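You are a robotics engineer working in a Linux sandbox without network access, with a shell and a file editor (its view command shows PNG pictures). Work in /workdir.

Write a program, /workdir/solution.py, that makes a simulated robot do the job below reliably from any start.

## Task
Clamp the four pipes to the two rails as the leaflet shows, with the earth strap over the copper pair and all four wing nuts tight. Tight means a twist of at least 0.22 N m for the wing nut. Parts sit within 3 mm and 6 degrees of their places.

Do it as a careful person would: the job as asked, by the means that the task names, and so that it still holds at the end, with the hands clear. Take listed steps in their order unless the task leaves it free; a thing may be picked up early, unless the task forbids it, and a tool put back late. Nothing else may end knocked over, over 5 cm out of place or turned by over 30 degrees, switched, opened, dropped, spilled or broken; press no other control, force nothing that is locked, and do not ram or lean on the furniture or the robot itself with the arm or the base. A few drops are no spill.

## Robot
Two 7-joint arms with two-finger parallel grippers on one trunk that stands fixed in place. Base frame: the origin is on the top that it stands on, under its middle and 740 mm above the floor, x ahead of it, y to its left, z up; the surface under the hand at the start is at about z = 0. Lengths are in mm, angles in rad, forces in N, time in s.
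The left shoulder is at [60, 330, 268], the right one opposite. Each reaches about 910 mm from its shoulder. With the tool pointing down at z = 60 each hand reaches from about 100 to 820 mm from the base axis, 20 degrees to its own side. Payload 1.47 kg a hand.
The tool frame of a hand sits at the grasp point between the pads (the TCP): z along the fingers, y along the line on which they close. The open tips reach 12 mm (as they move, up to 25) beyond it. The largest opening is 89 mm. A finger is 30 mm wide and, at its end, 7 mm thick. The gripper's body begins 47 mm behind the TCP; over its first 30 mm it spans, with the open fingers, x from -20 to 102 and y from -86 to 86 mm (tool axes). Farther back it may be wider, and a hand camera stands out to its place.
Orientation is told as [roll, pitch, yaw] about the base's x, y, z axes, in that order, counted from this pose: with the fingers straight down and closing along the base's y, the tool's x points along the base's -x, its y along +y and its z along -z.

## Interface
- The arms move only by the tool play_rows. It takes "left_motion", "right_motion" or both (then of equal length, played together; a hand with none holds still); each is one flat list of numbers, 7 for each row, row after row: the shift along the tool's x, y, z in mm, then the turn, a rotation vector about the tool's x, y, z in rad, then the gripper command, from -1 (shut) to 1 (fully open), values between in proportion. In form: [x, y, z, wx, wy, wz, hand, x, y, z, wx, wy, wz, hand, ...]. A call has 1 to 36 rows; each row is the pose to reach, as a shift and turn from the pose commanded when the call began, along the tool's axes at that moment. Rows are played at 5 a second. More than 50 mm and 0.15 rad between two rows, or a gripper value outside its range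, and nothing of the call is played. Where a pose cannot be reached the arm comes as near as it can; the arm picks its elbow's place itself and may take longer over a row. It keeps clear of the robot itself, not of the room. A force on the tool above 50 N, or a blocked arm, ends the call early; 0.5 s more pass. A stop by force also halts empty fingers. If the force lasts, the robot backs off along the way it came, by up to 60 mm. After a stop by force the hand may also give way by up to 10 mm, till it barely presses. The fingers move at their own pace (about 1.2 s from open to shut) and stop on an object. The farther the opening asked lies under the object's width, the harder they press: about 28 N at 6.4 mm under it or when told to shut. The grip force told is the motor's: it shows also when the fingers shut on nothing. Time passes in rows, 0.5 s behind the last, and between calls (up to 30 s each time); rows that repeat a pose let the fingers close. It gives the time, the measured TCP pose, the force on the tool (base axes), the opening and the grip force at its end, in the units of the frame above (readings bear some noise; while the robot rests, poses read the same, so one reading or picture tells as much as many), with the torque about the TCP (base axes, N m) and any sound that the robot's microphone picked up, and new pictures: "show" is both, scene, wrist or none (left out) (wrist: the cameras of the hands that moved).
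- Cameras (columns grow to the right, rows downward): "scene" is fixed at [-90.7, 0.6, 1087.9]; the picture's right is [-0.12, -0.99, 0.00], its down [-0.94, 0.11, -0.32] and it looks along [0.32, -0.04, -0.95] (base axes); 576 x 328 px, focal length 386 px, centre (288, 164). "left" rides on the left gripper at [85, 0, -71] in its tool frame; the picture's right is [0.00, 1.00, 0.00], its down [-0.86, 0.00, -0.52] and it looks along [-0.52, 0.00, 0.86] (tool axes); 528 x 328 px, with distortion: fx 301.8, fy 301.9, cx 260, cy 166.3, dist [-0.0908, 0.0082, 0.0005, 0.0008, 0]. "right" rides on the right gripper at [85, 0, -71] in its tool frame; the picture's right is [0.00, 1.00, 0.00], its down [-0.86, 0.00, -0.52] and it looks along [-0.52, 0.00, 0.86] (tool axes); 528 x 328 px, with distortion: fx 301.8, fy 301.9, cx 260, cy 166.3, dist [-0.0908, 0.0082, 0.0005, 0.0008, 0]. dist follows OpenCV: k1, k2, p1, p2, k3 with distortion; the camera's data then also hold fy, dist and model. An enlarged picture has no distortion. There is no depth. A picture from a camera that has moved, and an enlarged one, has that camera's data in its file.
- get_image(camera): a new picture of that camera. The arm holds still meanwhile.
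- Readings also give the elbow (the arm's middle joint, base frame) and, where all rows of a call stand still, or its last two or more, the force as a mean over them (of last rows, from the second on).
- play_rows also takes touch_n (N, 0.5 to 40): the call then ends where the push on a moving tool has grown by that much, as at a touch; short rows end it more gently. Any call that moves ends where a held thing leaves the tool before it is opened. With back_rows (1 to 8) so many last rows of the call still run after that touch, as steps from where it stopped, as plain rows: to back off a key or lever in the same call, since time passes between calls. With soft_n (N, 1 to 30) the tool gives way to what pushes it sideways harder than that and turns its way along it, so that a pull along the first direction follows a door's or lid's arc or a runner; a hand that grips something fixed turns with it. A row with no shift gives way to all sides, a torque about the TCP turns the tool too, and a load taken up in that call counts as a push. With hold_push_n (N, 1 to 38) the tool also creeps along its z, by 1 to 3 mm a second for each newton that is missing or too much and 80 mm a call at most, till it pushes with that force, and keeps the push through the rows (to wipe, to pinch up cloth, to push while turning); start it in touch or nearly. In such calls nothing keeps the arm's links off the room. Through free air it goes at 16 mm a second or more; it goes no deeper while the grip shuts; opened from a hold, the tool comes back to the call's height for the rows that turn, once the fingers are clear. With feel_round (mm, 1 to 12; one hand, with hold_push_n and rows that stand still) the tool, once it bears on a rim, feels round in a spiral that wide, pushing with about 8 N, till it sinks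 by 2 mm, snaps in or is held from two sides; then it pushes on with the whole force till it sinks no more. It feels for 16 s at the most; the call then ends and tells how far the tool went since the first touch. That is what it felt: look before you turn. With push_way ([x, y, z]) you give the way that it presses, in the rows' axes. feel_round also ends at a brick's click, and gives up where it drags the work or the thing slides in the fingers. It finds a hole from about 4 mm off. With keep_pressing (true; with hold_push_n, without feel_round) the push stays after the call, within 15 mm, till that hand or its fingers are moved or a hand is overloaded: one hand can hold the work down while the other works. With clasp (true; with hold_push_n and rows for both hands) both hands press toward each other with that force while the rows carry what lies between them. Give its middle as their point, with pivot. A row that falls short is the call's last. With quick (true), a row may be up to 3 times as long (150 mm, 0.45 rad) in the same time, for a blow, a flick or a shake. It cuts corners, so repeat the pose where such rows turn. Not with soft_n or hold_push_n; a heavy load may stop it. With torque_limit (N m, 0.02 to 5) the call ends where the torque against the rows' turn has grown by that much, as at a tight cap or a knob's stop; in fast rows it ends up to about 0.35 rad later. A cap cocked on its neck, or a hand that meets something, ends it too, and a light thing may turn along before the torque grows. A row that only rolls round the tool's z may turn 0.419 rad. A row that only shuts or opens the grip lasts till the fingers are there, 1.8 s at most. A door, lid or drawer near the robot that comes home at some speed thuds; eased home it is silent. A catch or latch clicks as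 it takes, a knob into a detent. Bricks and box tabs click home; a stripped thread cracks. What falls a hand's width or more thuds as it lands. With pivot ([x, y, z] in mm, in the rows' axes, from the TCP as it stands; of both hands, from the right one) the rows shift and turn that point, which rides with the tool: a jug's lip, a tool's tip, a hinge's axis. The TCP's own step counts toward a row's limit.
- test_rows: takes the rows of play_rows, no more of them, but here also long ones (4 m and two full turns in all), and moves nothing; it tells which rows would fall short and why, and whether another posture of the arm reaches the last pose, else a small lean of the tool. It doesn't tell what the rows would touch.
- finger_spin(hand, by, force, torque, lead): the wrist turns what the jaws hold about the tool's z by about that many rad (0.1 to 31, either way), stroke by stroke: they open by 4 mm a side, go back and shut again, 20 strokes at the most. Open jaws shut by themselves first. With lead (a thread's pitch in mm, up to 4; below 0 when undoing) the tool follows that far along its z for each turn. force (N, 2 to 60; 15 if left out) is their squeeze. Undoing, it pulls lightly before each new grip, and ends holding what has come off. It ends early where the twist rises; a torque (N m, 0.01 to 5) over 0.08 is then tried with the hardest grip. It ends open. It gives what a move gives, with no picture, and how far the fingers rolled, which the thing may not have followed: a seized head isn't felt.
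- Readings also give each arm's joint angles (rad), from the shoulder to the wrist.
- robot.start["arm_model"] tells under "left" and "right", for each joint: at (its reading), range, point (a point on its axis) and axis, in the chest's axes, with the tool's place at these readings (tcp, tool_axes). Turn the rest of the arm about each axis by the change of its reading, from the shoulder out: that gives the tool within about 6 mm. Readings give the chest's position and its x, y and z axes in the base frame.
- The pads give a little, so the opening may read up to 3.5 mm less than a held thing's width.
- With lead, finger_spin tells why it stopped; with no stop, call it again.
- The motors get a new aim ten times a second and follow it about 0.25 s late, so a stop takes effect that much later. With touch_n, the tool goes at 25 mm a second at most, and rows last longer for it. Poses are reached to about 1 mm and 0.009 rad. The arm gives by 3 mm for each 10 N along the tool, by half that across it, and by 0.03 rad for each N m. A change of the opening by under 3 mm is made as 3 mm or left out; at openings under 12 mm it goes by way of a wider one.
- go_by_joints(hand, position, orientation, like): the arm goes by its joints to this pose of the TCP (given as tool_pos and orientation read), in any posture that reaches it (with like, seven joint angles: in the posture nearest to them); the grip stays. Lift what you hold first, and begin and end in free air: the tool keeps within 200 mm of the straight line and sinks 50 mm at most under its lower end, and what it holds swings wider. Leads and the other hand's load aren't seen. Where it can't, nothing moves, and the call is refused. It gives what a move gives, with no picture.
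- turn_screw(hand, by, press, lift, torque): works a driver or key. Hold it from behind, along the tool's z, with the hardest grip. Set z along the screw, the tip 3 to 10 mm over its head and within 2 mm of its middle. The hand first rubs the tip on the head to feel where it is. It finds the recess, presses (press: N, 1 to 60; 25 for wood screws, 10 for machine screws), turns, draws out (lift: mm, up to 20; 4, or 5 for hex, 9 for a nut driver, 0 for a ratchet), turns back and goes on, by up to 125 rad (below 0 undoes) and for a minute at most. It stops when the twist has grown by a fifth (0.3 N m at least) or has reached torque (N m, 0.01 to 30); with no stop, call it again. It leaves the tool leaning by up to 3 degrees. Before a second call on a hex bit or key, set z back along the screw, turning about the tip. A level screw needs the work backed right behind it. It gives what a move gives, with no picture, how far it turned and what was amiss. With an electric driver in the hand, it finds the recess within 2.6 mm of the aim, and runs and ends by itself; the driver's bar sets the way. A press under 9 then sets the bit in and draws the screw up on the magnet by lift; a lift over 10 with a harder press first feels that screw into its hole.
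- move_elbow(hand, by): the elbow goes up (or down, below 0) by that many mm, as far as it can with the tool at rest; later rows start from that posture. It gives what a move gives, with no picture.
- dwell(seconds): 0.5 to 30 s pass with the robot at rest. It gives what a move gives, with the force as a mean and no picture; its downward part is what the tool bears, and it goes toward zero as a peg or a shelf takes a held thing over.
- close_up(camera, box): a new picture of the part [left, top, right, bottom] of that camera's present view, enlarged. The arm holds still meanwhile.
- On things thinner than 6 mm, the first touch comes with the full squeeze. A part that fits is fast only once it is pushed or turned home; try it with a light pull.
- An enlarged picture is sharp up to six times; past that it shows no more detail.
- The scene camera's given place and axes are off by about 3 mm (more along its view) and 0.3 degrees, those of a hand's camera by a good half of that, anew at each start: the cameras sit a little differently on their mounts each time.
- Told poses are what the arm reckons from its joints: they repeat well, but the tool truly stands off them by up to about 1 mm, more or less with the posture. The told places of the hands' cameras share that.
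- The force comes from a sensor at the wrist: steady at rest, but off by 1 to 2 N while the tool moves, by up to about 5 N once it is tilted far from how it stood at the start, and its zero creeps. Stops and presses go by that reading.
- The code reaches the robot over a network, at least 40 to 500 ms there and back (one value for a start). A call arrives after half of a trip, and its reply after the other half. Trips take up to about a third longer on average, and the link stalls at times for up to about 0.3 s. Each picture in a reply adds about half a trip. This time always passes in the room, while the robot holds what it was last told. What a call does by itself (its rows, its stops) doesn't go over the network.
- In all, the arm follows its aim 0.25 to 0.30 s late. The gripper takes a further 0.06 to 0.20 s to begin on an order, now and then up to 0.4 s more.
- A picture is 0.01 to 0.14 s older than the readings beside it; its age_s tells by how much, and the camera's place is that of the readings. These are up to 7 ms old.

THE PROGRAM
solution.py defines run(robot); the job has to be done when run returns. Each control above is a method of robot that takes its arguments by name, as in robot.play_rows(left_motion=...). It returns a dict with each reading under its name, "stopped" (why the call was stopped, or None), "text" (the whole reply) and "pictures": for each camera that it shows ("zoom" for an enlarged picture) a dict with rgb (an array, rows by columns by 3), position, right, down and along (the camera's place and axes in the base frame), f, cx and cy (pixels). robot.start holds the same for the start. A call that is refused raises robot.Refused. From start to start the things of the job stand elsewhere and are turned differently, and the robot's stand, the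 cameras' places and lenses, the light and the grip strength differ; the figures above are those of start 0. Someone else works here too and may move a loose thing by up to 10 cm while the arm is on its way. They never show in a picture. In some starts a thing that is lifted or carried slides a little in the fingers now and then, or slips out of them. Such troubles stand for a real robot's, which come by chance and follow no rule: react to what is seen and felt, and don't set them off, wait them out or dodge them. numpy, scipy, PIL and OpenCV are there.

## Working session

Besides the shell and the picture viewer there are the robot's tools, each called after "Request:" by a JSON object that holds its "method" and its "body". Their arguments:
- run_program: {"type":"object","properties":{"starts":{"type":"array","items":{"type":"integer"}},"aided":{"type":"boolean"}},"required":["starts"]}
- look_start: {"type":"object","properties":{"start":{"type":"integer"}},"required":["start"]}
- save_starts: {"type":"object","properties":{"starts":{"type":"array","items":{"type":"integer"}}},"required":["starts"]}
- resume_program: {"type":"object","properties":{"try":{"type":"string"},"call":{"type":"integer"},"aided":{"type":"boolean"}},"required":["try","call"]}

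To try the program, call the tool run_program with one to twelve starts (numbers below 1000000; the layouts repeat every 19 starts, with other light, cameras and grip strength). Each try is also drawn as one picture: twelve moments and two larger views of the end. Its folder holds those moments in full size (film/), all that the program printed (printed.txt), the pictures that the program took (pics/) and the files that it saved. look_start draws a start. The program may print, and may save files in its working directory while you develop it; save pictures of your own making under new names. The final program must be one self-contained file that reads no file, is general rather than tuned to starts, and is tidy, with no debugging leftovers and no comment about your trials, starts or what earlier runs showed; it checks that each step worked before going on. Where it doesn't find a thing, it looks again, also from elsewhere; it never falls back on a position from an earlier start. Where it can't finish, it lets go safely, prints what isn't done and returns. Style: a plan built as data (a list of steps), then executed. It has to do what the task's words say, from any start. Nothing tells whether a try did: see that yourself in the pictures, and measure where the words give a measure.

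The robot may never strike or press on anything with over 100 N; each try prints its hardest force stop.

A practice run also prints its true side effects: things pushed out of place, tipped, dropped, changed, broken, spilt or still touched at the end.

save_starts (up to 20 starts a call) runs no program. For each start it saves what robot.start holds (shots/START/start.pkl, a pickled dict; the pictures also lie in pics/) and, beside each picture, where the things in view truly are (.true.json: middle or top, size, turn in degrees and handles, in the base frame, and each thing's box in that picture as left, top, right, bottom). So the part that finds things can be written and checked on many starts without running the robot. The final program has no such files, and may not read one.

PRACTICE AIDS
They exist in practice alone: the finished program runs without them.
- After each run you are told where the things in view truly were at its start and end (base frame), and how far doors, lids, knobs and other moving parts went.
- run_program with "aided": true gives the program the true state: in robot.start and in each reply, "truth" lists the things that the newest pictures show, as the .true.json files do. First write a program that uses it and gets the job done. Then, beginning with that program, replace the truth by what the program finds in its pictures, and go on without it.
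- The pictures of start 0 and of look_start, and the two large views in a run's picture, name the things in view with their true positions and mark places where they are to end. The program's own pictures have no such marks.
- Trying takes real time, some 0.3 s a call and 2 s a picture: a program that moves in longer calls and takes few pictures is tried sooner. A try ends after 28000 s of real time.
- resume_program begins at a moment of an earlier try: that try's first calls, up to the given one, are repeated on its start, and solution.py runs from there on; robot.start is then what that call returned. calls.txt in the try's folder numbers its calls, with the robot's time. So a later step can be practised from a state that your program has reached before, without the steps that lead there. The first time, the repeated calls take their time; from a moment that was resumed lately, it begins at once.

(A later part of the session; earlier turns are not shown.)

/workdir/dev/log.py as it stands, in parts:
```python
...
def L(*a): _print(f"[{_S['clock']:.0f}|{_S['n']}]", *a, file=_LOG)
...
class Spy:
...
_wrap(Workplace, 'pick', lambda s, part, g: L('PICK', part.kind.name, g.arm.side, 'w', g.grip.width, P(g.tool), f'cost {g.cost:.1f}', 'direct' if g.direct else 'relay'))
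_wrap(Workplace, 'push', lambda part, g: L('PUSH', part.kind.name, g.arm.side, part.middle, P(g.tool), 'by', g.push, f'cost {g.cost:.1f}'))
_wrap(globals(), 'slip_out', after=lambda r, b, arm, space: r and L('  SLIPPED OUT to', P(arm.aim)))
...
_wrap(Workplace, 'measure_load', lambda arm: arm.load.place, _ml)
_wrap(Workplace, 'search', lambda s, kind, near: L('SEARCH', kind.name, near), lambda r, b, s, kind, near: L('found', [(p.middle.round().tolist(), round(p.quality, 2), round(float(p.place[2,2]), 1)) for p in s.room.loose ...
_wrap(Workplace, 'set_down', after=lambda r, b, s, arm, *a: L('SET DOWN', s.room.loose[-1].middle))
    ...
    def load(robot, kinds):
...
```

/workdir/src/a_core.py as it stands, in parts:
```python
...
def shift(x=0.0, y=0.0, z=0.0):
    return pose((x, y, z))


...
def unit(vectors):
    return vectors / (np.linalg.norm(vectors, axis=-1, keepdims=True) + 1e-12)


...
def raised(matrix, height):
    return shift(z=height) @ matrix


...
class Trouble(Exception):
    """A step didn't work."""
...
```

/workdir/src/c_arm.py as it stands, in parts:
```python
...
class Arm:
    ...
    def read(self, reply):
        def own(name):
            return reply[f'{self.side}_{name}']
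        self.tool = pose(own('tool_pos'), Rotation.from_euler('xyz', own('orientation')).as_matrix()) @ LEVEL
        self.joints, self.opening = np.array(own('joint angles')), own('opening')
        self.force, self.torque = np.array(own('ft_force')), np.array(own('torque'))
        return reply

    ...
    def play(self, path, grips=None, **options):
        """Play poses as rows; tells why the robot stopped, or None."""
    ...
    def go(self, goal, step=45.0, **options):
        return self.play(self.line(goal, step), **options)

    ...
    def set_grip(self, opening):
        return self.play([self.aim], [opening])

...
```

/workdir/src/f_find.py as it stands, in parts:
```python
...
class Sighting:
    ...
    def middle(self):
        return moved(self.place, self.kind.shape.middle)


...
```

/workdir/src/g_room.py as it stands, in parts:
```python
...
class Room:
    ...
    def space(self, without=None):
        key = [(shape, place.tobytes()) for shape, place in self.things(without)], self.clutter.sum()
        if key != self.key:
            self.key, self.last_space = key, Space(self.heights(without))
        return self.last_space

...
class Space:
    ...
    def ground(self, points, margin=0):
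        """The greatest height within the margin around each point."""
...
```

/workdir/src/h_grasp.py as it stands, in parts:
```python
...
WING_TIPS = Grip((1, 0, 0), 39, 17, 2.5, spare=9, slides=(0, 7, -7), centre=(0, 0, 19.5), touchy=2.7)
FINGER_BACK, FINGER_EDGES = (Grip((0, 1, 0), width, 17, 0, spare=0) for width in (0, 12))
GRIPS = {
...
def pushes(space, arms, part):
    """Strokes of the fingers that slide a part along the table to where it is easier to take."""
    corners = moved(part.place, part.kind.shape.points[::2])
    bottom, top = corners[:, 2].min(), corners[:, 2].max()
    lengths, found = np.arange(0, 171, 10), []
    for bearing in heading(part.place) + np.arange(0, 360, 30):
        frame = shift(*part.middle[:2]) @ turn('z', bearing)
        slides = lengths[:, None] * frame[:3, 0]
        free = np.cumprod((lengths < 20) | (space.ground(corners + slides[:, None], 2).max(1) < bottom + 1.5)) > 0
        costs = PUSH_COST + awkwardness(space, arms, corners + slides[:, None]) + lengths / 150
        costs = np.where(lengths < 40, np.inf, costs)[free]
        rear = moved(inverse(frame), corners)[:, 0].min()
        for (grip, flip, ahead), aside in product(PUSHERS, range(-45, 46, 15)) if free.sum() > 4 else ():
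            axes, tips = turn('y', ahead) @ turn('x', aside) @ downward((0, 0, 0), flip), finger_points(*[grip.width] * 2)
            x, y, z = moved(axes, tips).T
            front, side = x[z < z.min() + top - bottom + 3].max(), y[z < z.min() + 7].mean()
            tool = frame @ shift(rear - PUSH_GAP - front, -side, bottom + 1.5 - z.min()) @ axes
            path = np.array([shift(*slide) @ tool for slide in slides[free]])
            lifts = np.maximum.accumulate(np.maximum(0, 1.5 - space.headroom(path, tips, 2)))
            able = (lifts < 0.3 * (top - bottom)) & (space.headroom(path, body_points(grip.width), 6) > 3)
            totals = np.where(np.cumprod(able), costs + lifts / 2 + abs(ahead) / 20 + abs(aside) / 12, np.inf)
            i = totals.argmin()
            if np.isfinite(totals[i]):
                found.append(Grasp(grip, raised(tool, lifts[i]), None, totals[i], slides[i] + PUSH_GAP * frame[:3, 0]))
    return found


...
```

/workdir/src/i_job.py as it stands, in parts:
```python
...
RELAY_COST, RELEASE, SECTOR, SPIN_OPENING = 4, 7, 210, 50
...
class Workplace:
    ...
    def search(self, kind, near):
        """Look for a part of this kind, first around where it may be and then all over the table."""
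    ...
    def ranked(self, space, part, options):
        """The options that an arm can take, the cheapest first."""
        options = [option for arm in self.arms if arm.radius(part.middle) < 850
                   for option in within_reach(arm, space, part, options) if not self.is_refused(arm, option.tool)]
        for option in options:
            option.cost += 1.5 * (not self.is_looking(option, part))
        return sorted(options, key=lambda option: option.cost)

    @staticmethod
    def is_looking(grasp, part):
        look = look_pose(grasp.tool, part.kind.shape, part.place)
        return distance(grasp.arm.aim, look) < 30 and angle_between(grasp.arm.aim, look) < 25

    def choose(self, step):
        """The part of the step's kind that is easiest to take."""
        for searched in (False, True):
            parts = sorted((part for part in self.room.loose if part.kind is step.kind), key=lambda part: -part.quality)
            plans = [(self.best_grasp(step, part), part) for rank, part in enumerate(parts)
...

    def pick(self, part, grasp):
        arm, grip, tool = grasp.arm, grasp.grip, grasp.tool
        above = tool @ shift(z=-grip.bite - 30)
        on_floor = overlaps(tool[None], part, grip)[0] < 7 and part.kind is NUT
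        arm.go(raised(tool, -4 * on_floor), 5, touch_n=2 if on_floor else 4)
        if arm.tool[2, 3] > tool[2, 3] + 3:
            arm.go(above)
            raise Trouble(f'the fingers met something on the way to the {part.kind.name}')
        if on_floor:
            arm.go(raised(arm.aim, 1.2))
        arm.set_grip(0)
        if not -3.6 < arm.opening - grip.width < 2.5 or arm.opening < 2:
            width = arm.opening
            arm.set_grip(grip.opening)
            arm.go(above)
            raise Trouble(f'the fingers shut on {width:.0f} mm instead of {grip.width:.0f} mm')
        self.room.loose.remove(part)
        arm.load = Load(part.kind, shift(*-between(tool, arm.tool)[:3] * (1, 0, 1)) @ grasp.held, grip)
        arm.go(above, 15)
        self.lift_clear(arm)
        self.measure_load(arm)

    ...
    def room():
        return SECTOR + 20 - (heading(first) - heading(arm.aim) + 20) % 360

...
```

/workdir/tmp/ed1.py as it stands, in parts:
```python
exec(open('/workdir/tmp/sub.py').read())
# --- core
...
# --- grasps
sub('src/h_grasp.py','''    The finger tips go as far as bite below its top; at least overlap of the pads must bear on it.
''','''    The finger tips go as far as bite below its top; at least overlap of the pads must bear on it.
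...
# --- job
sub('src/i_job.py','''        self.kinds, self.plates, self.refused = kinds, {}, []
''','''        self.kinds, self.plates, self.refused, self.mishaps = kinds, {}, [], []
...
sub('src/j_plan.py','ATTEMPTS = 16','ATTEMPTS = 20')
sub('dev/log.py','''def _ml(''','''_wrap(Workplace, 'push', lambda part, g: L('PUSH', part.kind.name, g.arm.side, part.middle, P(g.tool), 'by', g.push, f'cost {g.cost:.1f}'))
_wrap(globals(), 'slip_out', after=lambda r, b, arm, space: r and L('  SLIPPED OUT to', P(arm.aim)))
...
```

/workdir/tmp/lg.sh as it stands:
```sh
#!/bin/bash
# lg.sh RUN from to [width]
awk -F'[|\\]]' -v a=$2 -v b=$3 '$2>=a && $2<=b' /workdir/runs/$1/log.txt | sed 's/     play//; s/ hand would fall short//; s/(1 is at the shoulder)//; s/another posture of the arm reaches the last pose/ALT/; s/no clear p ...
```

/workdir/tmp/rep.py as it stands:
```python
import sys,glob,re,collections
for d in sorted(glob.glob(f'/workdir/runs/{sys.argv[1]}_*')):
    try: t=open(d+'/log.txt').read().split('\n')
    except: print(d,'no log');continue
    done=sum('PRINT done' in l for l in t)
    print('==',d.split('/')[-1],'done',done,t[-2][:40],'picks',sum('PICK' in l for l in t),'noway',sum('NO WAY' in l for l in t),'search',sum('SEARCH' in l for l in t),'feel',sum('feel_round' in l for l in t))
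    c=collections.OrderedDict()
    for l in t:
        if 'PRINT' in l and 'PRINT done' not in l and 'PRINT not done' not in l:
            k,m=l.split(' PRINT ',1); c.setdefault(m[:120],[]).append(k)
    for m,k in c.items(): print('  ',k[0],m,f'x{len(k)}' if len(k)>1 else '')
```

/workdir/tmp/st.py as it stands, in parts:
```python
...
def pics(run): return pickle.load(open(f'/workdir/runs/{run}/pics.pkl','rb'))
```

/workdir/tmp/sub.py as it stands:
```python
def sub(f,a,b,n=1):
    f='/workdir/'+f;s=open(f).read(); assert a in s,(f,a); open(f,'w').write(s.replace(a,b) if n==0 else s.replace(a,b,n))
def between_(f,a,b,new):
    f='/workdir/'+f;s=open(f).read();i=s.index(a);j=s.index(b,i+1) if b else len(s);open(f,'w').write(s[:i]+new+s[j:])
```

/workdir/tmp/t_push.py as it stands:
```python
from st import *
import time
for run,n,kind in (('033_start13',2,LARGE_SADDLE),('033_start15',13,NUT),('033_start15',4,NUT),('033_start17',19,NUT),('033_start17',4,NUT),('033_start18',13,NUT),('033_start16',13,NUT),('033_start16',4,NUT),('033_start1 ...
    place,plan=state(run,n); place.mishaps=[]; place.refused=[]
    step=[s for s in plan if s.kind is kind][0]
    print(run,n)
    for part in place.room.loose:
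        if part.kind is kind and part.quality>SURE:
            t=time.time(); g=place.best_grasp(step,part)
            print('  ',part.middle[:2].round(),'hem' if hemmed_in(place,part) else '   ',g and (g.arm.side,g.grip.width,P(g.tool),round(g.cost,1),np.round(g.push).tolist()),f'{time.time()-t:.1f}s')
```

```bash
cd /workdir; tmp/lg.sh 035_start15 0 409 220 | head -40
```

```text
[200|169]    test left: row 1 (row 1: the arm would meet the robot's body; short by 743.0 mm and 0.838 rad; NOALT; it does with the tool turned by [-0.227, 0.14, 0.0] rad about the base axes)
[200|170]    test left: row 1 (row 1: the arm would meet the robot's body; short by 681.0 mm and 1.274 rad; NOALT; it does with the tool turned by [-0.209, 0.14, -0.052] rad about the base axes)
[200|171]    test left: row 1 (row 1: the arm would meet the robot's body; short by 741.0 mm and 0.855 rad; NOALT; it does with the tool turned by [-0.209, 0.14, -0.052] rad about the base axes)
[200|172]    test left: row 1 (row 1: the arm would meet the robot's body; short by 669.0 mm and 1.239 rad; NOALT; it does with the tool turned by [-0.262, -0.052, 0.0] rad about the base axes)
[200|173]    test left: row 1 (row 1: the arm would meet the robot's body; short by 666.0 mm and 1.518 rad; NOALT; it does with the tool turned by [-0.244, 0.07, -0.052] rad about the base axes)
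[200|174]    test left: row 1 (row 1: the arm would meet the other arm; short by 99.0 mm and 0.209 rad; NOALT; it does with the tool turned by [-0.244, 0.087, 0.0] rad about the base axes)
[200|175]    test left: row 1 (row 1: the arm would meet the robot's body; short by 687.0 mm and 1.588 rad; NOALT; it does with the tool turned by [-0.105, 0.209, -0.14] rad about the base axes)
[200|176]    test left: row 1 (row 1: the arm would meet the robot's body; short by 726.0 mm and 0.611 rad; NOALT; it does with the tool turned by [-0.244, 0.087, 0.0] rad about the base axes)
[200|177]    test left: row 1 (row 1: the arm would meet the robot's body; short by 639.0 mm and 1.484 rad; ALT)
[213|180] inspect wing nut [ 203.8 -296.     6.7] moved [-3.2 -1.3 -0. ] q0.79 up-0.18 true [-0.2 -1.  -0.3] y-124.0 t100
[218|183] PUSH wing nut left [ 203.8 -296.     6.7] [ 218.4 -323.7   32. ] b-64 l21 by [-42.   85.2   0. ] cost 15.2
[220|184] l {'touch_n': 3} [ 218.7 -323.5   32.3] F [ 0.8  0.  -0.3] Tz -0.04 w 12.9 q7 -0.178 
[224|185] l {'touch_n': 8} [ 176.8 -238.    32.6] F [ 0.7  0.  -0.2] Tz -0.03 w 12.9 q7 -0.248 
[236|192] inspect wing nut [ 192.6 -450.7    6.7] moved [ 1.2  2.1 -0.1] q0.81 up-0.18 true [-40.4 -61.7  -0.3] y22.0 t100
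[240|195] PUSH wing nut right [ 192.6 -450.7    6.7] [ 195.3 -417.7   30.8] b-95 l30 by [  -9.5 -114.6    0. ] cost 14.6
[242|196] r {'touch_n': 3} [ 195.  -417.5   30.9] F [ 0.1 -0.8  0.3] Tz 0.02 w 11.6 q7 0.314 
[245|197] r {'touch_n': 8} [ 192.8 -452.    30.8] F [ 0.4 -0.7  0.3] Tz 0.03 w 11.6 q7 0.286 ['st 9: touch']
[247|199] PRINT room beside the plate: the wing nut can't be pushed that way
[251|202] inspect wing nut [ 190.8 -473.     6.6] moved [ 0.2  2.  -0.1] q0.80 up-0.18 true [-42.2 -84.   -0.4] y22.0 t100
[255|205] PUSH wing nut right [ 190.8 -473.     6.6] [ 198.8 -441.1   30.8] b-104 l30 by [ -25.6 -101.8    0. ] cost 14.3
[257|206] r {'touch_n': 3} [ 198.2 -441.2   30.7] F [ 0.4 -0.7  0.4] Tz 0.04 w 11.6 q7 0.368 
[262|207] r {'touch_n': 8} [ 175.  -535.9   31.1] F [ 0.4 -0.5  0.5] Tz 0.03 w 11.6 q7 0.276 ['st 22: touch']
[265|209] PRINT room beside the plate: the wing nut can't be pushed that way
[265|209] PRINT done: room beside the plate
[267|210] END cpu 19.203620464
```

```bash
cd /workdir; python3 - <<'E'
exec(open('/workdir/tmp/sub.py').read())
sub('src/h_grasp.py',"for width in (0, 12))","for width in (0, 15))")
sub('src/h_grasp.py',"np.arange(0, 360, 30):\n        frame","np.arange(0, 360, 15):\n        frame")
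sub('src/h_grasp.py',"""        free = np.cumprod((lengths < 20) | (space.ground(corners + slides[:, None], 2).max(1) < bottom + 1.5)) > 0
""","""        sunk = (space.ground(corners + slides[:, None]) > corners[:, 2] + 1).mean(1)
        free = np.cumprod(sunk < sunk[0] + 0.02) > 0
""")
sub('src/h_grasp.py',"costs + lifts / 2 + abs(ahead) / 20 + abs(aside) / 12","costs + lifts / 2 + (ahead / 17) ** 2 + abs(aside) / 10")
between_('src/i_job.py','''    @staticmethod
    def push(''','''    def pick(''','''    def push(self, part, grasp):
        arm, tool, way = grasp.arm, grasp.tool, unit(grasp.push)
        stop = arm.go(tool, 5, touch_n=3) or arm.go(shift(*grasp.push) @ tool, 5, touch_n=12)
        slid = max(0, (arm.tool - tool)[:3, 3] @ way)
        behind = shift(*-min(slid, 4) * way) @ raised(arm.aim, 2)
        arm.play([behind, behind @ shift(z=-20), behind @ shift(z=-45)])
        arm.set_grip(SPIN_OPENING)
        self.room.loose.remove(part)
        self.search(part.kind, part.middle + 0.7 * slid * way)
        if stop and slid < 30:
            raise Trouble(f"the {part.kind.name} can't be pushed that way")

''')
sub('dev/log.py',"lambda part, g: L('PUSH'","lambda s, part, g: L('PUSH'")
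sub('dev/log.py',"[(p.middle.round().tolist(), round(p.quality, 2), round(float(p.place[2,2]), 1)) for p in s.room.loose if p.kind is kind]","'; '.join(f'{p.middle[:2].round()} q{p.quality:.2f} u{p.place[2,2]:.1f}' for p in s.room.loose if p.kind is kind and p.quality > 0.5)")
E
tmp/mk.sh log;  cd tmp; python3 t_push.py | grep -v "   None" | sed -n 4,22p
```

```text
2200 solution.py
033_start15 13
   [ 207. -295.] hem ('left', 39, '[ 199.6 -290.    24.7] b147 l0', np.float64(12.3), [0, 0, 0]) 0.9s
   [ 231. -392.] hem None 0.4s
   [ 149. -383.]     ('right', 39, '[ 150.5 -395.9   28.7] b-82 l45', np.float64(17.5), [0, 0, 0]) 0.8s
   [ 191. -453.] hem ('right', 15, '[ 185.4 -424.    33.4] b-79 l33', np.float64(19.5), [27.0, -142.0, 0.0]) 0.9s
033_start15 4
   [ 207. -295.] hem ('left', 39, '[ 199.6 -290.    24.7] b147 l0', np.float64(12.3), [0, 0, 0]) 1.1s
   [ 231. -392.] hem ('left', 0, '[ 234.7 -356.6   29.5] b-5 l15', np.float64(29.6), [-7.0, -75.0, 0.0]) 0.5s
   [ 149. -383.]     ('right', 39, '[ 150.5 -395.9   28.7] b-82 l45', np.float64(17.5), [0, 0, 0]) 0.9s
   [ 191. -453.] hem ('right', 15, '[ 185.6 -423.1   30.9] b-79 l30', np.float64(17.5), [27.0, -142.0, 0.0]) 1.2s
033_start17 19
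   [ 226. -516.] hem ('right', 31.7, '[ 218.1 -520.7   28.4] b14 l0', np.float64(27.9), [0, 0, 0]) 0.6s
033_start17 4
   [ 142. -230.]     ('left', 39, '[ 142.9 -220.7   24.7] b85 l0', np.float64(8.6), [0, 0, 0]) 0.3s
   [ 212. -297.] hem ('left', 39, '[ 202.9 -297.    24.7] b3 l0', np.float64(15.7), [0, 0, 0]) 1.0s
   [ 226. -516.] hem ('right', 0, '[ 223.  -483.5   32. ] b11 l15', np.float64(17.1), [16.0, -83.0, 0.0]) 0.7s
   [  76. -739.]     ('right', 39, '[  68.4 -742.5   24.7] b-155 l0', np.float64(7.6), [0, 0, 0]) 0.2s
033_start18 13
   [195. -91.] hem ('left', 39, '[191.6 -98.9  24.7] b-113 l0', np.float64(8.6), [0, 0, 0]) 0.3s
```

Request:
{"method": "run_program", "body": {"starts": [32,33,34,36,24,39], "aided": true}}

```text
start 32: the program ran to its end; ended at 3122 s after 1869 calls; force stops 0; side effects: none; picture: runs/036_start32/film.png
truly, at the start (base frame, mm): small clamp saddle middle [54.0, 153.0, 11.0], turned 65.0 degrees; small clamp top middle [142.0, -213.0, 11.0], turned 125.0 degrees; hot copper pipe middle [340.0, 403.0, 17.0], turned -90.0 degrees; small clamp saddle middle [181.0, 208.0, 11.0], turned -59.0 degrees; small clamp top middle [400.0, -53.0, 11.0], turned 59.0 degrees; cold copper pipe middle [340.0, 453.0, 17.0], turned -90.0 degrees; large clamp saddle middle [239.0, 40.0, 14.0], turned 137.0 degrees; large clamp top middle [472.0, -258.0, 13.0], turned 116.0 degrees; waste pipe middle [340.0, 508.0, 22.0], turned -90.0 degrees; large clamp saddle middle [69.0, -106.0, 14.0], turned 92.0 degrees; large clamp top middle [358.0, -183.0, 13.0], turned -52.0 degrees; waste pipe middle [340.0, 569.0, 22.0], turned -90.0 degrees; earth strap middle [168.0, 447.0, 10.0], turned -112.0 degrees; wing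 nut middle [464.0, 315.0, 7.0], turned -40.0 degrees; wing nut middle [297.0, -71.0, 7.0], turned 72.0 degrees; wing nut middle [459.0, 33.0, 7.0], turned 141.0 degrees
truly, at the end (base frame, mm): small clamp saddle middle [405.0, 252.0, 32.0], turned -90.0 degrees; small clamp top middle [404.0, 252.0, 54.0], turned 90.0 degrees; hot copper pipe middle [340.0, 273.0, 43.0], turned -90.0 degrees; small clamp top middle [274.0, 252.0, 54.0], turned 90.0 degrees; cold copper pipe middle [340.0, 231.0, 43.0], turned -90.0 degrees; large clamp saddle middle [405.0, 134.0, 35.0], turned -90.0 degrees; large clamp top middle [405.0, 134.0, 61.0], turned -90.0 degrees; waste pipe middle [340.0, 108.0, 48.0], turned -90.0 degrees; large clamp saddle middle [275.0, 134.0, 35.0], turned 90.0 degrees; large clamp top middle [275.0, 134.0, 61.0], turned 90.0 degrees; waste pipe middle [340.0, 160.0, 48.0], turned -90.0 degrees; earth strap middle [340.0, 253.0, 74.0], turned -180.0 degrees; wing nut middle [273.0, -91.0, 11.0], turned -114.0 degrees; wing nut middle [275.0, 252.0, 77.0], turned 37.0 degrees; wing nut middle [405.0, 252.0, 77.0], turned -96.0 degrees; connector channel middle [170.0, -785.0, 12.0], turned -92.0 degrees
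stopped: gave up after 20 attempts
end 3121.4 1869

start 33: the program ran to its end; ended at 4073 s after 4075 calls; force stops 0; side effects: none; picture: runs/036_start33/film.png
truly, at the start (base frame, mm): small clamp saddle middle [204.0, -448.0, 11.0], turned 99.0 degrees; small clamp top middle [46.0, -604.0, 11.0], turned 65.0 degrees; hot copper pipe middle [340.0, 3.0, 17.0], turned -90.0 degrees; small clamp saddle middle [377.0, -429.0, 11.0], turned -3.0 degrees; small clamp top middle [477.0, -558.0, 11.0], turned 96.0 degrees; cold copper pipe middle [340.0, 53.0, 17.0], turned -90.0 degrees; large clamp saddle middle [186.0, -558.0, 14.0], turned -50.0 degrees; large clamp top middle [368.0, -510.0, 13.0], turned -53.0 degrees; waste pipe middle [340.0, 108.0, 22.0], turned -90.0 degrees; large clamp saddle middle [250.0, -690.0, 14.0], turned -144.0 degrees; large clamp top middle [424.0, -658.0, 13.0], turned -39.0 degrees; waste pipe middle [340.0, 169.0, 22.0], turned -90.0 degrees; earth strap middle [13.0, -132.0, 10.0], turned -57.0 degrees; wing nut middle [200.0, -38.0, 7.0], turned -27.0 degrees; wing nut middle [454.0, -160.0, 7.0], turned -31.0 degrees; wing nut middle [470.0, -383.0, 7.0], turned 149.0 degrees
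truly, at the end (base frame, mm): small clamp top middle [405.0, -147.0, 54.0], turned -90.0 degrees; hot copper pipe middle [340.0, -126.0, 43.0], turned -90.0 degrees; small clamp saddle middle [405.0, -147.0, 32.0], turned 90.0 degrees; small clamp top middle [275.0, -148.0, 53.0], turned -90.0 degrees; cold copper pipe middle [340.0, -168.0, 43.0], turned -90.0 degrees; large clamp saddle middle [405.0, -265.0, 35.0], turned 90.0 degrees; large clamp top middle [404.0, -265.0, 61.0], turned 90.0 degrees; waste pipe middle [340.0, -239.0, 48.0], turned -90.0 degrees; waste pipe middle [340.0, -292.0, 48.0], turned -90.0 degrees; earth strap middle [341.0, -149.0, 74.0], turned -180.0 degrees; wing nut middle [405.0, -148.0, 77.0], turned 107.0 degrees; wing nut middle [288.0, 5.0, 13.0], turned -76.0 degrees; wing nut middle [275.0, -266.0, 93.0], turned 47.0 degrees; wing nut middle [275.0, -148.0, 77.0], turned 35.0 degrees
stopped: gave up after 20 attempts
end 4072.6 4075

start 34: the program ran to its end; ended at 3050 s after 2959 calls; force stops 0; side effects: none; picture: runs/036_start34/film.png
truly, at the start (base frame, mm): small clamp saddle middle [171.0, -565.0, 11.0], turned -75.0 degrees; small clamp top middle [575.0, -762.0, 11.0], turned -63.0 degrees; hot copper pipe middle [340.0, -197.0, 17.0], turned -90.0 degrees; small clamp saddle middle [293.0, -674.0, 11.0], turned 133.0 degrees; small clamp top middle [456.0, -611.0, 11.0], turned -94.0 degrees; cold copper pipe middle [340.0, -147.0, 17.0], turned -90.0 degrees; large clamp saddle middle [53.0, -579.0, 14.0], turned 72.0 degrees; large clamp top middle [112.0, -740.0, 13.0], turned 100.0 degrees; waste pipe middle [340.0, -92.0, 22.0], turned -90.0 degrees; large clamp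 saddle middle [203.0, -727.0, 14.0], turned -104.0 degrees; large clamp top middle [393.0, -755.0, 13.0], turned 123.0 degrees; waste pipe middle [340.0, -31.0, 22.0], turned -90.0 degrees; earth strap middle [114.0, -96.0, 10.0], turned 87.0 degrees; wing nut middle [150.0, -381.0, 7.0], turned 9.0 degrees; wing nut middle [204.0, -295.0, 7.0], turned -124.0 degrees; wing nut middle [233.0, -389.0, 7.0], turned 22.0 degrees
truly, at the end (base frame, mm): small clamp saddle middle [275.0, -347.0, 32.0], turned -90.0 degrees; small clamp top middle [406.0, -347.0, 54.0], turned 90.0 degrees; hot copper pipe middle [340.0, -326.0, 43.0], turned -90.0 degrees; small clamp saddle middle [406.0, -347.0, 32.0], turned 90.0 degrees; small clamp top middle [276.0, -347.0, 54.0], turned -90.0 degrees; cold copper pipe middle [340.0, -368.0, 43.0], turned -90.0 degrees; large clamp saddle middle [275.0, -466.0, 35.0], turned 90.0 degrees; large clamp top middle [405.0, -465.0, 61.0], turned 90.0 degrees; waste pipe middle [340.0, -440.0, 48.0], turned -90.0 degrees; large clamp saddle middle [405.0, -465.0, 35.0], turned -90.0 degrees; large clamp top middle [276.0, -466.0, 61.0], turned 90.0 degrees; waste pipe middle [340.0, -492.0, 48.0], turned -90.0 degrees; earth strap middle [341.0, -348.0, 74.0], turned 0.0 degrees; wing nut middle [158.0, -367.0, 7.0], turned 11.0 degrees; wing nut middle [162.0, -335.0, 7.0], turned -121.0 degrees; wing nut middle [275.0, -348.0, 77.0], turned -124.0 degrees
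stopped: gave up after 20 attempts
end 3049.9 2959

start 36: the program ran to its end; ended at 1849 s after 1389 calls; force stops 0; side effects: none; picture: runs/036_start36/film.png
truly, at the start (base frame, mm): small clamp saddle middle [454.0, -598.0, 11.0], turned 4.0 degrees; small clamp top middle [466.0, -743.0, 11.0], turned -166.0 degrees; hot copper pipe middle [340.0, -197.0, 17.0], turned -90.0 degrees; small clamp saddle middle [226.0, -641.0, 11.0], turned -19.0 degrees; small clamp top middle [311.0, -683.0, 11.0], turned -106.0 degrees; cold copper pipe middle [340.0, -147.0, 17.0], turned -90.0 degrees; large clamp saddle middle [57.0, -519.0, 14.0], turned -43.0 degrees; large clamp top middle [158.0, -835.0, 13.0], turned -68.0 degrees; waste pipe middle [340.0, -92.0, 22.0], turned -90.0 degrees; large clamp saddle middle [330.0, -794.0, 14.0], turned 110.0 degrees; large clamp top middle [426.0, -888.0, 13.0], turned -26.0 degrees; waste pipe middle [340.0, -31.0, 22.0], turned -90.0 degrees; earth strap middle [175.0, -62.0, 10.0], turned -74.0 degrees; wing nut middle [229.0, -514.0, 7.0], turned 55.0 degrees; wing nut middle [80.0, -739.0, 7.0], turned -66.0 degrees; wing nut middle [212.0, -296.0, 7.0], turned -86.0 degrees
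truly, at the end (base frame, mm): small clamp saddle middle [275.0, -349.0, 32.0], turned 90.0 degrees; small clamp top middle [276.0, -349.0, 53.0], turned 90.0 degrees; hot copper pipe middle [339.0, -327.0, 43.0], turned -90.0 degrees; small clamp saddle middle [406.0, -348.0, 32.0], turned -90.0 degrees; small clamp top middle [406.0, -348.0, 54.0], turned -89.0 degrees; cold copper pipe middle [340.0, -369.0, 43.0], turned -90.0 degrees; large clamp saddle middle [405.0, -466.0, 35.0], turned 90.0 degrees; large clamp top middle [276.0, -466.0, 61.0], turned -90.0 degrees; waste pipe middle [340.0, -492.0, 48.0], turned -90.0 degrees; large clamp saddle middle [275.0, -466.0, 35.0], turned 90.0 degrees; large clamp top middle [406.0, -466.0, 61.0], turned -90.0 degrees; waste pipe middle [340.0, -440.0, 48.0], turned -90.0 degrees; earth strap middle [340.0, -348.0, 74.0], turned -179.0 degrees; wing nut middle [405.0, -348.0, 77.0], turned -111.0 degrees; wing nut middle [275.0, -348.0, 77.0], turned -60.0 degrees; wing nut middle [405.0, -466.0, 84.0], turned -11.0 degrees
end 1849.1 1389

start 24: the program ran to its end; ended at 600 s after 356 calls; force stops 0; side effects: none; picture: runs/036_start24/film.png
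truly, at the start (base frame, mm): small clamp saddle middle [94.0, 88.0, 11.0], turned 179.0 degrees; small clamp top middle [143.0, -33.0, 11.0], turned -49.0 degrees; hot copper pipe middle [340.0, 303.0, 17.0], turned -90.0 degrees; small clamp saddle middle [238.0, -129.0, 11.0], turned -36.0 degrees; small clamp top middle [614.0, -203.0, 11.0], turned -65.0 degrees; cold copper pipe middle [340.0, 353.0, 17.0], turned -90.0 degrees; large clamp saddle middle [103.0, -153.0, 14.0], turned -60.0 degrees; large clamp top middle [380.0, -107.0, 13.0], turned 170.0 degrees; waste pipe middle [340.0, 408.0, 22.0], turned -90.0 degrees; large clamp saddle middle [251.0, -381.0, 14.0], turned -97.0 degrees; large clamp top middle [407.0, -324.0, 13.0], turned 108.0 degrees; waste pipe middle [340.0, 469.0, 22.0], turned -90.0 degrees; earth strap middle [150.0, 248.0, 10.0], turned -4.0 degrees; wing nut middle [35.0, 176.0, 7.0], turned -54.0 degrees; wing nut middle [135.0, 175.0, 7.0], turned 30.0 degrees; wing nut middle [447.0, 4.0, 7.0], turned -2.0 degrees
truly, at the end (base frame, mm): small clamp saddle middle [405.0, 153.0, 32.0], turned 90.0 degrees; small clamp top middle [143.0, -33.0, 11.0], turned -49.0 degrees; hot copper pipe middle [340.0, 303.0, 17.0], turned -90.0 degrees; small clamp saddle middle [275.0, 151.0, 32.0], turned -90.0 degrees; small clamp top middle [614.0, -203.0, 11.0], turned -65.0 degrees; cold copper pipe middle [340.0, 353.0, 17.0], turned -90.0 degrees; large clamp saddle middle [275.0, 33.0, 35.0], turned 90.0 degrees; large clamp top middle [380.0, -107.0, 13.0], turned 170.0 degrees; waste pipe middle [340.0, 408.0, 22.0], turned -90.0 degrees; large clamp saddle middle [315.0, -344.0, 15.0], turned -138.0 degrees; large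 clamp top middle [407.0, -324.0, 13.0], turned 108.0 degrees; waste pipe middle [340.0, 469.0, 22.0], turned -90.0 degrees; earth strap middle [150.0, 248.0, 10.0], turned -4.0 degrees; wing nut middle [35.0, 176.0, 7.0], turned -54.0 degrees; wing nut middle [135.0, 175.0, 7.0], turned 30.0 degrees; wing nut middle [447.0, 4.0, 7.0], turned -2.0 degrees
stopped: gave up after 20 attempts
end 599.6 356

start 39: the program ran to its end; ended at 2331 s after 2800 calls; force stops 0; side effects: none; picture: runs/036_start39/film.png
truly, at the start (base frame, mm): small clamp saddle middle [116.0, 172.0, 11.0], turned 14.0 degrees; small clamp top middle [116.0, 45.0, 11.0], turned 92.0 degrees; hot copper pipe middle [340.0, 403.0, 17.0], turned -90.0 degrees; small clamp saddle middle [86.0, -111.0, 11.0], turned 77.0 degrees; small clamp top middle [469.0, -119.0, 11.0], turned 47.0 degrees; cold copper pipe middle [340.0, 453.0, 17.0], turned -90.0 degrees; large clamp saddle middle [383.0, -41.0, 14.0], turned 112.0 degrees; large clamp top middle [564.0, -143.0, 13.0], turned -96.0 degrees; waste pipe middle [340.0, 508.0, 22.0], turned -90.0 degrees; large clamp saddle middle [452.0, -278.0, 14.0], turned 135.0 degrees; large clamp top middle [253.0, -107.0, 13.0], turned 117.0 degrees; waste pipe middle [340.0, 569.0, 22.0], turned -90.0 degrees; earth strap middle [143.0, 450.0, 10.0], turned 166.0 degrees; wing nut middle [160.0, 306.0, 7.0], turned -8.0 degrees; wing nut middle [185.0, 103.0, 7.0], turned -147.0 degrees; wing nut middle [139.0, 249.0, 7.0], turned -74.0 degrees
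truly, at the end (base frame, mm): hot copper pipe middle [340.0, 273.0, 43.0], turned -90.0 degrees; small clamp top middle [405.0, 252.0, 53.0], turned 90.0 degrees; cold copper pipe middle [339.0, 231.0, 43.0], turned -90.0 degrees; large clamp top middle [405.0, 133.0, 61.0], turned -90.0 degrees; waste pipe middle [340.0, 108.0, 48.0], turned -90.0 degrees; waste pipe middle [339.0, 160.0, 48.0], turned -90.0 degrees; earth strap middle [341.0, 252.0, 74.0], turned 0.0 degrees; wing nut middle [160.0, 306.0, 7.0], turned -8.0 degrees; wing nut middle [148.0, 208.0, 7.0], turned -99.0 degrees; collar nut middle [345.0, 820.0, 7.0], turned 124.0 degrees
stopped: gave up after 20 attempts
end 2326.6 2800
```

```bash
cd /workdir; python3 tmp/rep.py 036 | cut -c1-170
```

```text
== 036_start24 done 3 [600|356] END cpu 136.856053716 picks 4 noway 1 search 19 feel 1
   [260|181] large saddle on the far rail: the large saddle slipped out of the fingers 
   [438|260] large saddle on the far rail: the large saddle isn't where it was seen x15
   [594|354] stopped: gave up after 20 attempts 
== 036_start32 done 20 [3121|1869] END cpu 589.239546262 picks 22 noway 28 search 23 feel 0
   [1496|880] wing nut on the far large top: no wing nut is to be had x8
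   [1564|905] wing nut on the far large top: the wing nut isn't where it was seen x5
   [2197|1418] wing nut on the far large top: the fingers shut on 0 mm instead of 4 mm 
   [3108|1867] stopped: gave up after 20 attempts 
== 036_start33 done 18 [4073|4075] END cpu 872.356325273 picks 31 noway 111 search 35 feel 1
   [100|66] small saddle on the near rail: the fingers shut on 0 mm instead of 30 mm 
   [130|100] small saddle on the far rail: the small saddle isn't where it was seen 
   [172|144] large saddle on the near rail: the right hand doesn't get to the seat x12
   [304|271] room beside the plate: the wing nut can't be pushed that way 
   [975|858] wing nut on the near small top: the wing nut slipped out of the fingers x2
   [1401|1085] wing nut on the far small top: the wing nut slipped out of the fingers 
   [2656|3389] wing nut on the near large top: the wing nut doesn't catch the thread 
   [2660|3394] wing nut on the near large top: the wing nut slipped out of the fingers 
   [2676|3411] wing nut on the near large top: no hand gets at the wing nut x7
   [2705|3421] wing nut on the near large top: no wing nut is to be had x8
   [4066|4073] stopped: gave up after 20 attempts 
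== 036_start34 done 16 [3050|2959] END cpu 599.168386746 picks 15 noway 70 search 20 feel 0
   [791|576] wing nut on the far small top: no hand gets at the wing nut x3
   [1076|905] wing nut on the far small top: no wing nut is to be had x16
   [3034|2957] stopped: gave up after 20 attempts 
== 036_start36 done 22 [1849|1389] END cpu 203.088792446 picks 26 noway 22 search 13 feel 1
   [86|54] small saddle on the near rail: the fingers shut on 0 mm instead of 76 mm 
   [119|87] small saddle on the far rail: the small saddle isn't where it was seen 
   [248|197] room beside the plate: the wing nut can't be pushed that way 
   [471|342] small top on the near rail: the small top slipped out of the fingers 
   [1177|886] wing nut on the near large top: the wing nut slipped out of the fingers 
   [1599|1274] wing nut on the far large top: the wing nut can't be pushed that way x2
== 036_start39 done 18 [2327|2800] END cpu 142.150002193 picks 20 noway 225 search 3 feel 1
   [1470|1022] wing nut on the near large top: there is no room to put the wing nut down x17
   [1470|2686] stopped: gave up after 20 attempts 
```

```bash
cd /workdir; tmp/lg.sh 036_start24 170 275 200 | grep -v "found\|SEARCH" | head -24; tmp/lg.sh 036_start24 170 275 200 | grep "found\|SEARCH" | head; cd tmp; cat > v.py <<'E'
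"""v.py RUN n1 n2 ... : montage of raw pictures by call number -> tmp/a.png"""
import sys,pickle,cv2,numpy as np
ps={p['n']:p for p in pickle.load(open(f'/workdir/runs/{sys.argv[1]}/pics.pkl','rb'))}
ims=[]
for n in sys.argv[2:]:
    k=min(ps,key=lambda k:abs(k-int(n))); im=cv2.resize(ps[k]['pic']['rgb'][:,:,:3],(528,328))[:,:,::-1].copy()
    cv2.putText(im,str(k),(4,20),0,0.7,(0,255,255),2); ims.append(im)
c=3 if len(ims)>4 or len(ims)==3 else min(2,len(ims))
while len(ims)%c: ims.append(ims[0]*0)
cv2.imwrite('/workdir/tmp/a.png',np.vstack([np.hstack(ims[i:i+c]) for i in range(0,len(ims),c)]))
E
python3 v.py 036_start24 183 185 257 260
```

```text
[248|172]   NO WAY left [ 254.3 -357.   112.3] b-97 l10 from [ 254.3 -357.   170. ] b-97 l10 [1.251, 0.82, 0.04, 1.056, 0.045, 1.107, -0.426]
[250|175] inspect large saddle [ 251.3 -380.4   13.2] moved [-0.5 -1.3 -0.3] q0.99 up1.00 true [ 0.3  0.6 -0.8] y-97.0 t0
[254|178] PICK large saddle left w 30.0 [ 251.9 -374.8   34.4] b-96 l20 cost 4.8 direct
[257|179] l {'touch_n': 4} [ 251.6 -374.6   34.9] F [0.  0.5 0. ] Tz 0.01 w 45.5 q7 -0.552 
[260|181] l  [ 253.  -358.7   77.1] F [-0.1  0.3 -0.1] Tz 0.0 w 0.0 q7 -0.553 ['st 4: the held thing left the tool']
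[260|181] PRINT large saddle on the far rail: the large saddle slipped out of the fingers
[289|192]    test left: row 1 (row 1: the arm would meet the robot's body; short by 732.0 mm and 1.169 rad; NOALT; it does with the tool turned by [-0.244, 0.105, 0.0] rad about the base axes)
[289|193]    test left: row 1 (row 1: the arm would meet the robot's body; short by 753.0 mm and 1.012 rad; NOALT; it does with the tool turned by [-0.157, 0.192, -0.052] rad about the base axes)
[289|194]    test left: row 1 (row 1: the arm would meet the robot's body; short by 782.0 mm and 0.681 rad; NOALT; it does with the tool turned by [-0.244, 0.105, 0.052] rad about the base axes)
[289|195]    test left: row 1 (row 1: the arm would meet the other arm; short by 182.0 mm and 0.419 rad; NOALT; it does with the tool turned by [-0.524, -0.07, 0.0] rad about the base axes)
[289|196]    test left: row 1 (row 1: the arm would meet the other arm; short by 174.0 mm and 0.454 rad; NOALT; it does with the tool turned by [-0.524, 0.052, 0.0] rad about the base axes)
[289|197]    test left: row 1 (row 1: the arm would meet the robot's body; short by 811.0 mm and 0.524 rad; NOALT)
[289|198]    test left: row 1 (row 1: the arm would meet the robot's body; short by 756.0 mm and 0.227 rad; NOALT; it does with the tool turned by [-0.209, 0.471, -0.087] rad about the base axes)
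[307|202] inspect large saddle [ 212.8 -366.3   13.4] moved [-2.4  0.3 -1.6] q0.70 up0.01 true [-2.2  0.7 -1.6] y-96.0 t90
[312|205] PUSH large saddle right [ 212.8 -366.3   13.4] [ 176.3 -423.    30.2] b-37 l30 by [ 98.7 132.2   0. ] cost 17.1
[315|206] r {'touch_n': 3} [ 176.2 -422.9   30.3] F [ 0.3  0.1 -0.4] Tz 0.03 w 0.0 q7 0.012 
[322|207] r {'touch_n': 12} [ 274.9 -291.    30. ] F [ 0.3 -0.5 -0.4] Tz 0.0 w 0.0 q7 0.284 
[351|220] inspect large saddle [ 294.3 -271.2   14.8] moved [ 0.3  0.  -0.1] q0.57 up-0.00 true [-0.7  0.8 -0.2] y-101.0 t90
[358|223] PUSH large saddle left [ 294.3 -271.2   14.8] [ 258.4 -218.2   26.4] b-56 l0 by [ 30.8 -45.6   0. ] cost 12.9
[361|224] l {'touch_n': 3} [ 258.3 -218.1   26.2] F [ 0.3  0.4 -0.3] Tz 0.0 w 14.8 q7 0.25 
[364|225] l {'touch_n': 12} [ 288.9 -264.    25.9] F [ 0.3  0.4 -0.3] Tz 0.0 w 14.8 q7 0.23 
[388|236] inspect large saddle [ 304.5 -284.8   14.6] moved [ 1.1  0.1 -0.3] q0.56 up-0.00 true [ 0.5  0.2 -0.4] y-108.0 t90
[395|239] PUSH large saddle right [ 304.5 -284.8   14.6] [ 291.  -217.2   26.4] b101 l0 by [ 16.7 -83.4   0. ] cost 12.9
[397|240] r {'touch_n': 3} [ 291.7 -217.5   26.6] F [ 0.4 -0.4 -0.1] Tz 0.02 w 15.1 q7 -1.391 
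[260|181] SEARCH large saddle [ 253.  -358.7   77.1]
[278|189] found [ 215. -367.] q0.82 u-0.0
[326|209] SEARCH large saddle [ 281.8 -273.8   13.4]
[328|211] found [ 294. -271.] q0.55 u0.0
[367|227] SEARCH large saddle [ 315.8 -303.1   14.8]
[380|233] found [ 303. -285.] q0.87 u0.0
[405|243] SEARCH large saddle [ 316.2 -343.1   14.6]
[407|245] found [ 312. -327.] q0.79 u-0.0
[428|255] SEARCH large saddle [ 315.6 -366.2   14.4]
[430|257] found [ 314. -344.] q0.78 u-0.0
```

View /workdir/tmp/a.png

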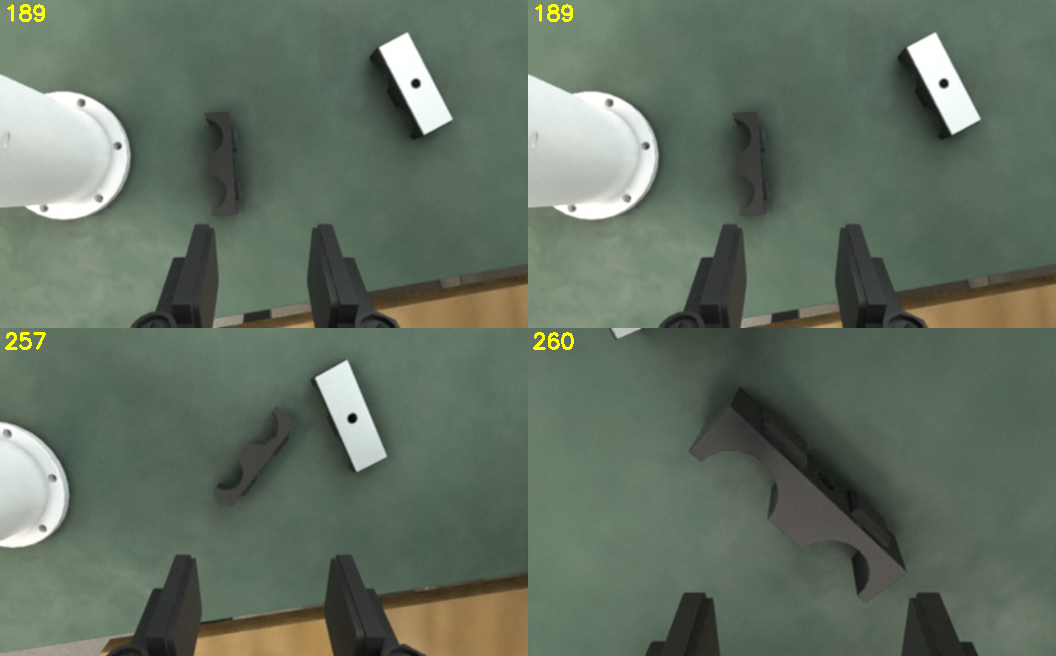

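```bash
cd /workdir; F='grep -v "  test\|NO WAY\|found\|SEARCH\|torque_limit\|  stud\|lowered\|seated\|confirm"'; echo 32; tmp/lg.sh 036_start32 800 910 170 | eval $F | head -22; tmp/lg.sh 036_start32 1380 1425 170 | eval $F | head; tmp/lg.sh 036_start32 800 910 250 | grep found | head -3;  echo 39; tmp/lg.sh 036_start39 890 1030 190 | grep -v "found\|SEARCH\|torque_limit\|  stud\|lowered\|seated\|confirm" | uniq -f3 -w22 | tail -32
```

```text
32
[1292|801] l {'touch_n': 3} [307.9 -77.4  28.7] F [-1.5 -2.2 -1.7] Tz 0.21 w 38.9 q7 2.653 ['st 14: touch']
[1295|803] SET DOWN [319.4 -70.4  10.6]
[1302|807] inspect wing nut [312.8 -73.2  10.6] moved [-6.6 -2.9  0.1] q0.68 up1.00 true [ 0.8 -0.2 -0.4] y120.0 t0
[1307|810] PICK wing nut left w 4 [312.8 -73.2  36.5] b-59 l0 cost 2.5 direct
[1309|811] l {'touch_n': 4} [312.6 -73.6  36.2] F [-0.2 -0.2 -0.1] Tz 0.02 w 23.6 q7 -0.019 
[1312|814]   load [-0.3  0.   0.1 -0.   0.8  0. ] borne 0.75 w4.0 true [ 0.2 -0.7  0.6] y121.0 t0
[1320|824]   load [-0.1  0.   0.1 -0.   0.3  0.1] borne 0.65 w4.0 true [ 0.9 -0.   1.1] y-120.0 t1
[1326|826] l {'touch_n': 4} [275.8 133.5 119.6] F [ 0.1 -0.3 -0.1] Tz 0.02 w 4.0 q7 1.756 ['st 9: touch']
[1330|827] l {'hold_push_n': 4} [275.4 133.5 119.1] F [3.3 0.6 1.7] Tz 0.06 w 4.0 q7 -0.154 
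[1331|828] l {'touch_n': 6} [275.4 133.8 119.1] F [ 1.  -0.3  0.2] Tz 0.02 w 4.0 q7 -0.154 ['st 5: touch']
[1334|830] PRINT done: wing nut on the near large top
[1340|835]   nut [-0.  -0.1  8.6  0.   0.  59.5] 0.40 true [0.9 0.3 2. ] y120.0 t0
[1343|836] l {'touch_n': 4} [276.  133.9 122.6] F [-0.3 -0.2 -0.3] Tz 0.02 w 59.9 q7 1.756 
[1494|878]   nut [   0.     0.5   -0.7    0.    -0.  -178.7] 0.30 true [ 0.8 -0.3  0.7] y178.0 t0
[1494|878] PRINT done: wing nut on the near large top tight
[1496|880] PRINT wing nut on the far large top: no wing nut is to be had
[1564|905] PRINT wing nut on the far large top: the wing nut isn't where it was seen
[2141|1384] inspect wing nut [141.8 178.9   6.1] moved [-0.7  0.  -0.6] q0.78 up-0.43 true [-0.2  0.9  0.1] y-49.0 t114
[2145|1387] PICK wing nut right w 39 [133.7 171.8  27.1] b-139 l10 cost 11.5 relay
[2148|1388] r {'touch_n': 2} [134.3 171.8  26.4] F [-1.1  2.   0.4] Tz -0.03 w 43.2 q7 -2.135 ['st 8: touch']
[2153|1392]   load [-0.  -0.2 -0.5 -1.6 -0.1 -0.1] borne 0.95 w38.9 true [-0.   0.   0.1] y-48.0 t113
[2168|1401] r {'touch_n': 3} [335.  -59.1  28.2] F [-1.1  0.7 -1.3] Tz 0.03 w 38.9 q7 -2.768 ['st 14: touch']
[2171|1403] SET DOWN [319.8 -49.8  10.5]
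[2186|1411] inspect wing nut [326.3 -53.4  10.6] moved [ 6.5 -3.6  0.1] q0.65 up1.00 true [ 1.3  0.6 -0.4] y-121.0 t0
[2191|1414] PICK wing nut left w 4 [326.3 -53.4  36.3] b-121 l0 cost 2.7 direct
[2193|1415] l {'touch_n': 4} [326.2 -52.8  36. ] F [ 0.3 -0.5  0.2] Tz 0.04 w 23.6 q7 -1.133 
[2197|1418] PRINT wing nut on the far large top: the fingers shut on 0 mm instead of 4 mm
[1496|880] found [562.  44.] q0.71 u-0.2; [656.  34.] q0.68 u-0.2; [688.  31.] q0.68 u-0.2; [708.  28.] q0.67 u-0.2; [140. 241.] q0.59 u-0.2; [224. 264.] q0.62 u-0.2
[1544|894] found [562.  44.] q0.71 u-0.2; [656.  34.] q0.68 u-0.2; [688.  31.] q0.68 u-0.2; [708.  28.] q0.67 u-0.2; [224. 264.] q0.79 u-0.2; [141. 242.] q0.70 u-0.2; [646.  13.] q0.79 u-0.2; [538. 132.] q0.52 u-0.2
39
[1427|890]   NO WAY right [144.9 210.  108. ] b168 l0 from [127.4 143.9 360. ] b80 l30 [1.388, -0.382, 0.042, 2.244, 0.0, 0.757, 0.031]
[1427|891]    test right: row 1 (row 1: the arm would meet the other arm; short by 167.0 mm and 0.803 rad; NOALT; it does with the tool turned by [0.262, -0.052, 0.0] rad about the base axes
[1427|904]   NO WAY right [135.7 211.9 108. ] b-12 l0 from [127.4 143.9 360. ] b80 l30 [1.388, -0.382, 0.042, 2.244, 0.0, 0.757, 0.031]
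[1427|905]    test right: row 1 (row 1: the arm would meet the other arm; short by 268.0 mm and 0.733 rad; NOALT; it does with the tool turned by [0.227, 0.14, 0.0] rad about the base axes)
[1456|910] inspect wing nut [141.9 209.2   6.3] moved [ 1.6 -1.7 -0.5] q0.83 up-0.19 true [ 0.9 -0.8 -0.7] y-101.0 t100
[1462|913] PICK wing nut right w 39 [129.1 212.1  27.1] b169 l10 cost 15.0 relay
[1465|914] r {'touch_n': 2} [130.1 212.8  25.8] F [ 0.4 -1.5  1.1] Tz -0.01 w 47.2 q7 -1.749 ['st 8: touch']
[1470|918]   load [ 1.  -0.7 -0.2 -0.5  0.2  0.1] borne 0.72 w38.7 true [ 1.6 -0.8 -1.6] y-100.0 t100
[1470|926]   NO WAY right [332.8 -51.5  80.1] b144 l71 from [137.1 210.5  73.3] b169 l10 [1.346, 0.449, 0.031, 1.916, 0.225, 0.792, -1.731]
[1470|934]   NO WAY right [330.3 -57.7  80.1] b114 l71 from [137.1 210.5  73.3] b169 l10 [1.346, 0.449, 0.031, 1.916, 0.225, 0.792, -1.731]
[1470|942]   NO WAY right [370.3 -57.7  80.1] b114 l71 from [137.1 210.5  73.3] b169 l10 [1.346, 0.449, 0.031, 1.916, 0.225, 0.792, -1.731]
[1470|950]   NO WAY right [410.3 -57.7  80.1] b114 l71 from [137.1 210.5  73.3] b169 l10 [1.346, 0.449, 0.031, 1.916, 0.225, 0.792, -1.731]
[1470|959]   NO WAY right [317.  -37.4  73.2] b109 l10 from [137.1 210.5  73.3] b169 l10 [1.346, 0.449, 0.031, 1.916, 0.225, 0.792, -1.731]
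[1470|968]   NO WAY right [357.  -37.4  73.2] b109 l10 from [137.1 210.5  73.3] b169 l10 [1.346, 0.449, 0.031, 1.916, 0.225, 0.792, -1.731]
[1470|977]   NO WAY right [397.  -37.4  73.2] b109 l10 from [137.1 210.5  73.3] b169 l10 [1.346, 0.449, 0.031, 1.916, 0.225, 0.792, -1.731]
[1470|986]   NO WAY right [323.7 -37.6  73.2] b79 l10 from [137.1 210.5  73.3] b169 l10 [1.346, 0.449, 0.031, 1.916, 0.225, 0.792, -1.731]
[1470|995]   NO WAY right [312.9 -35.1  72.2] b120 l0 from [137.1 210.5  73.3] b169 l10 [1.346, 0.449, 0.031, 1.916, 0.225, 0.792, -1.731]
[1470|1004]   NO WAY right [352.9 -35.1  72.2] b120 l0 from [137.1 210.5  73.3] b169 l10 [1.346, 0.449, 0.031, 1.916, 0.225, 0.792, -1.731]
[1470|1013]   NO WAY right [306.4 -40.7  72.2] b150 l0 from [137.1 210.5  73.3] b169 l10 [1.346, 0.449, 0.031, 1.916, 0.225, 0.792, -1.731]
[1470|1022]   NO WAY right [392.9 -35.1  72.2] b120 l0 from [137.1 210.5  73.3] b169 l10 [1.346, 0.449, 0.031, 1.916, 0.225, 0.792, -1.731]
[1470|1022] PRINT wing nut on the near large top: there is no room to put the wing nut down
[1470|1030]   NO WAY right [332.8 -51.5  80.1] b144 l71 from [137.1 210.5  73.3] b169 l10 [1.346, 0.449, 0.031, 1.916, 0.225, 0.792, -1.731]
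```

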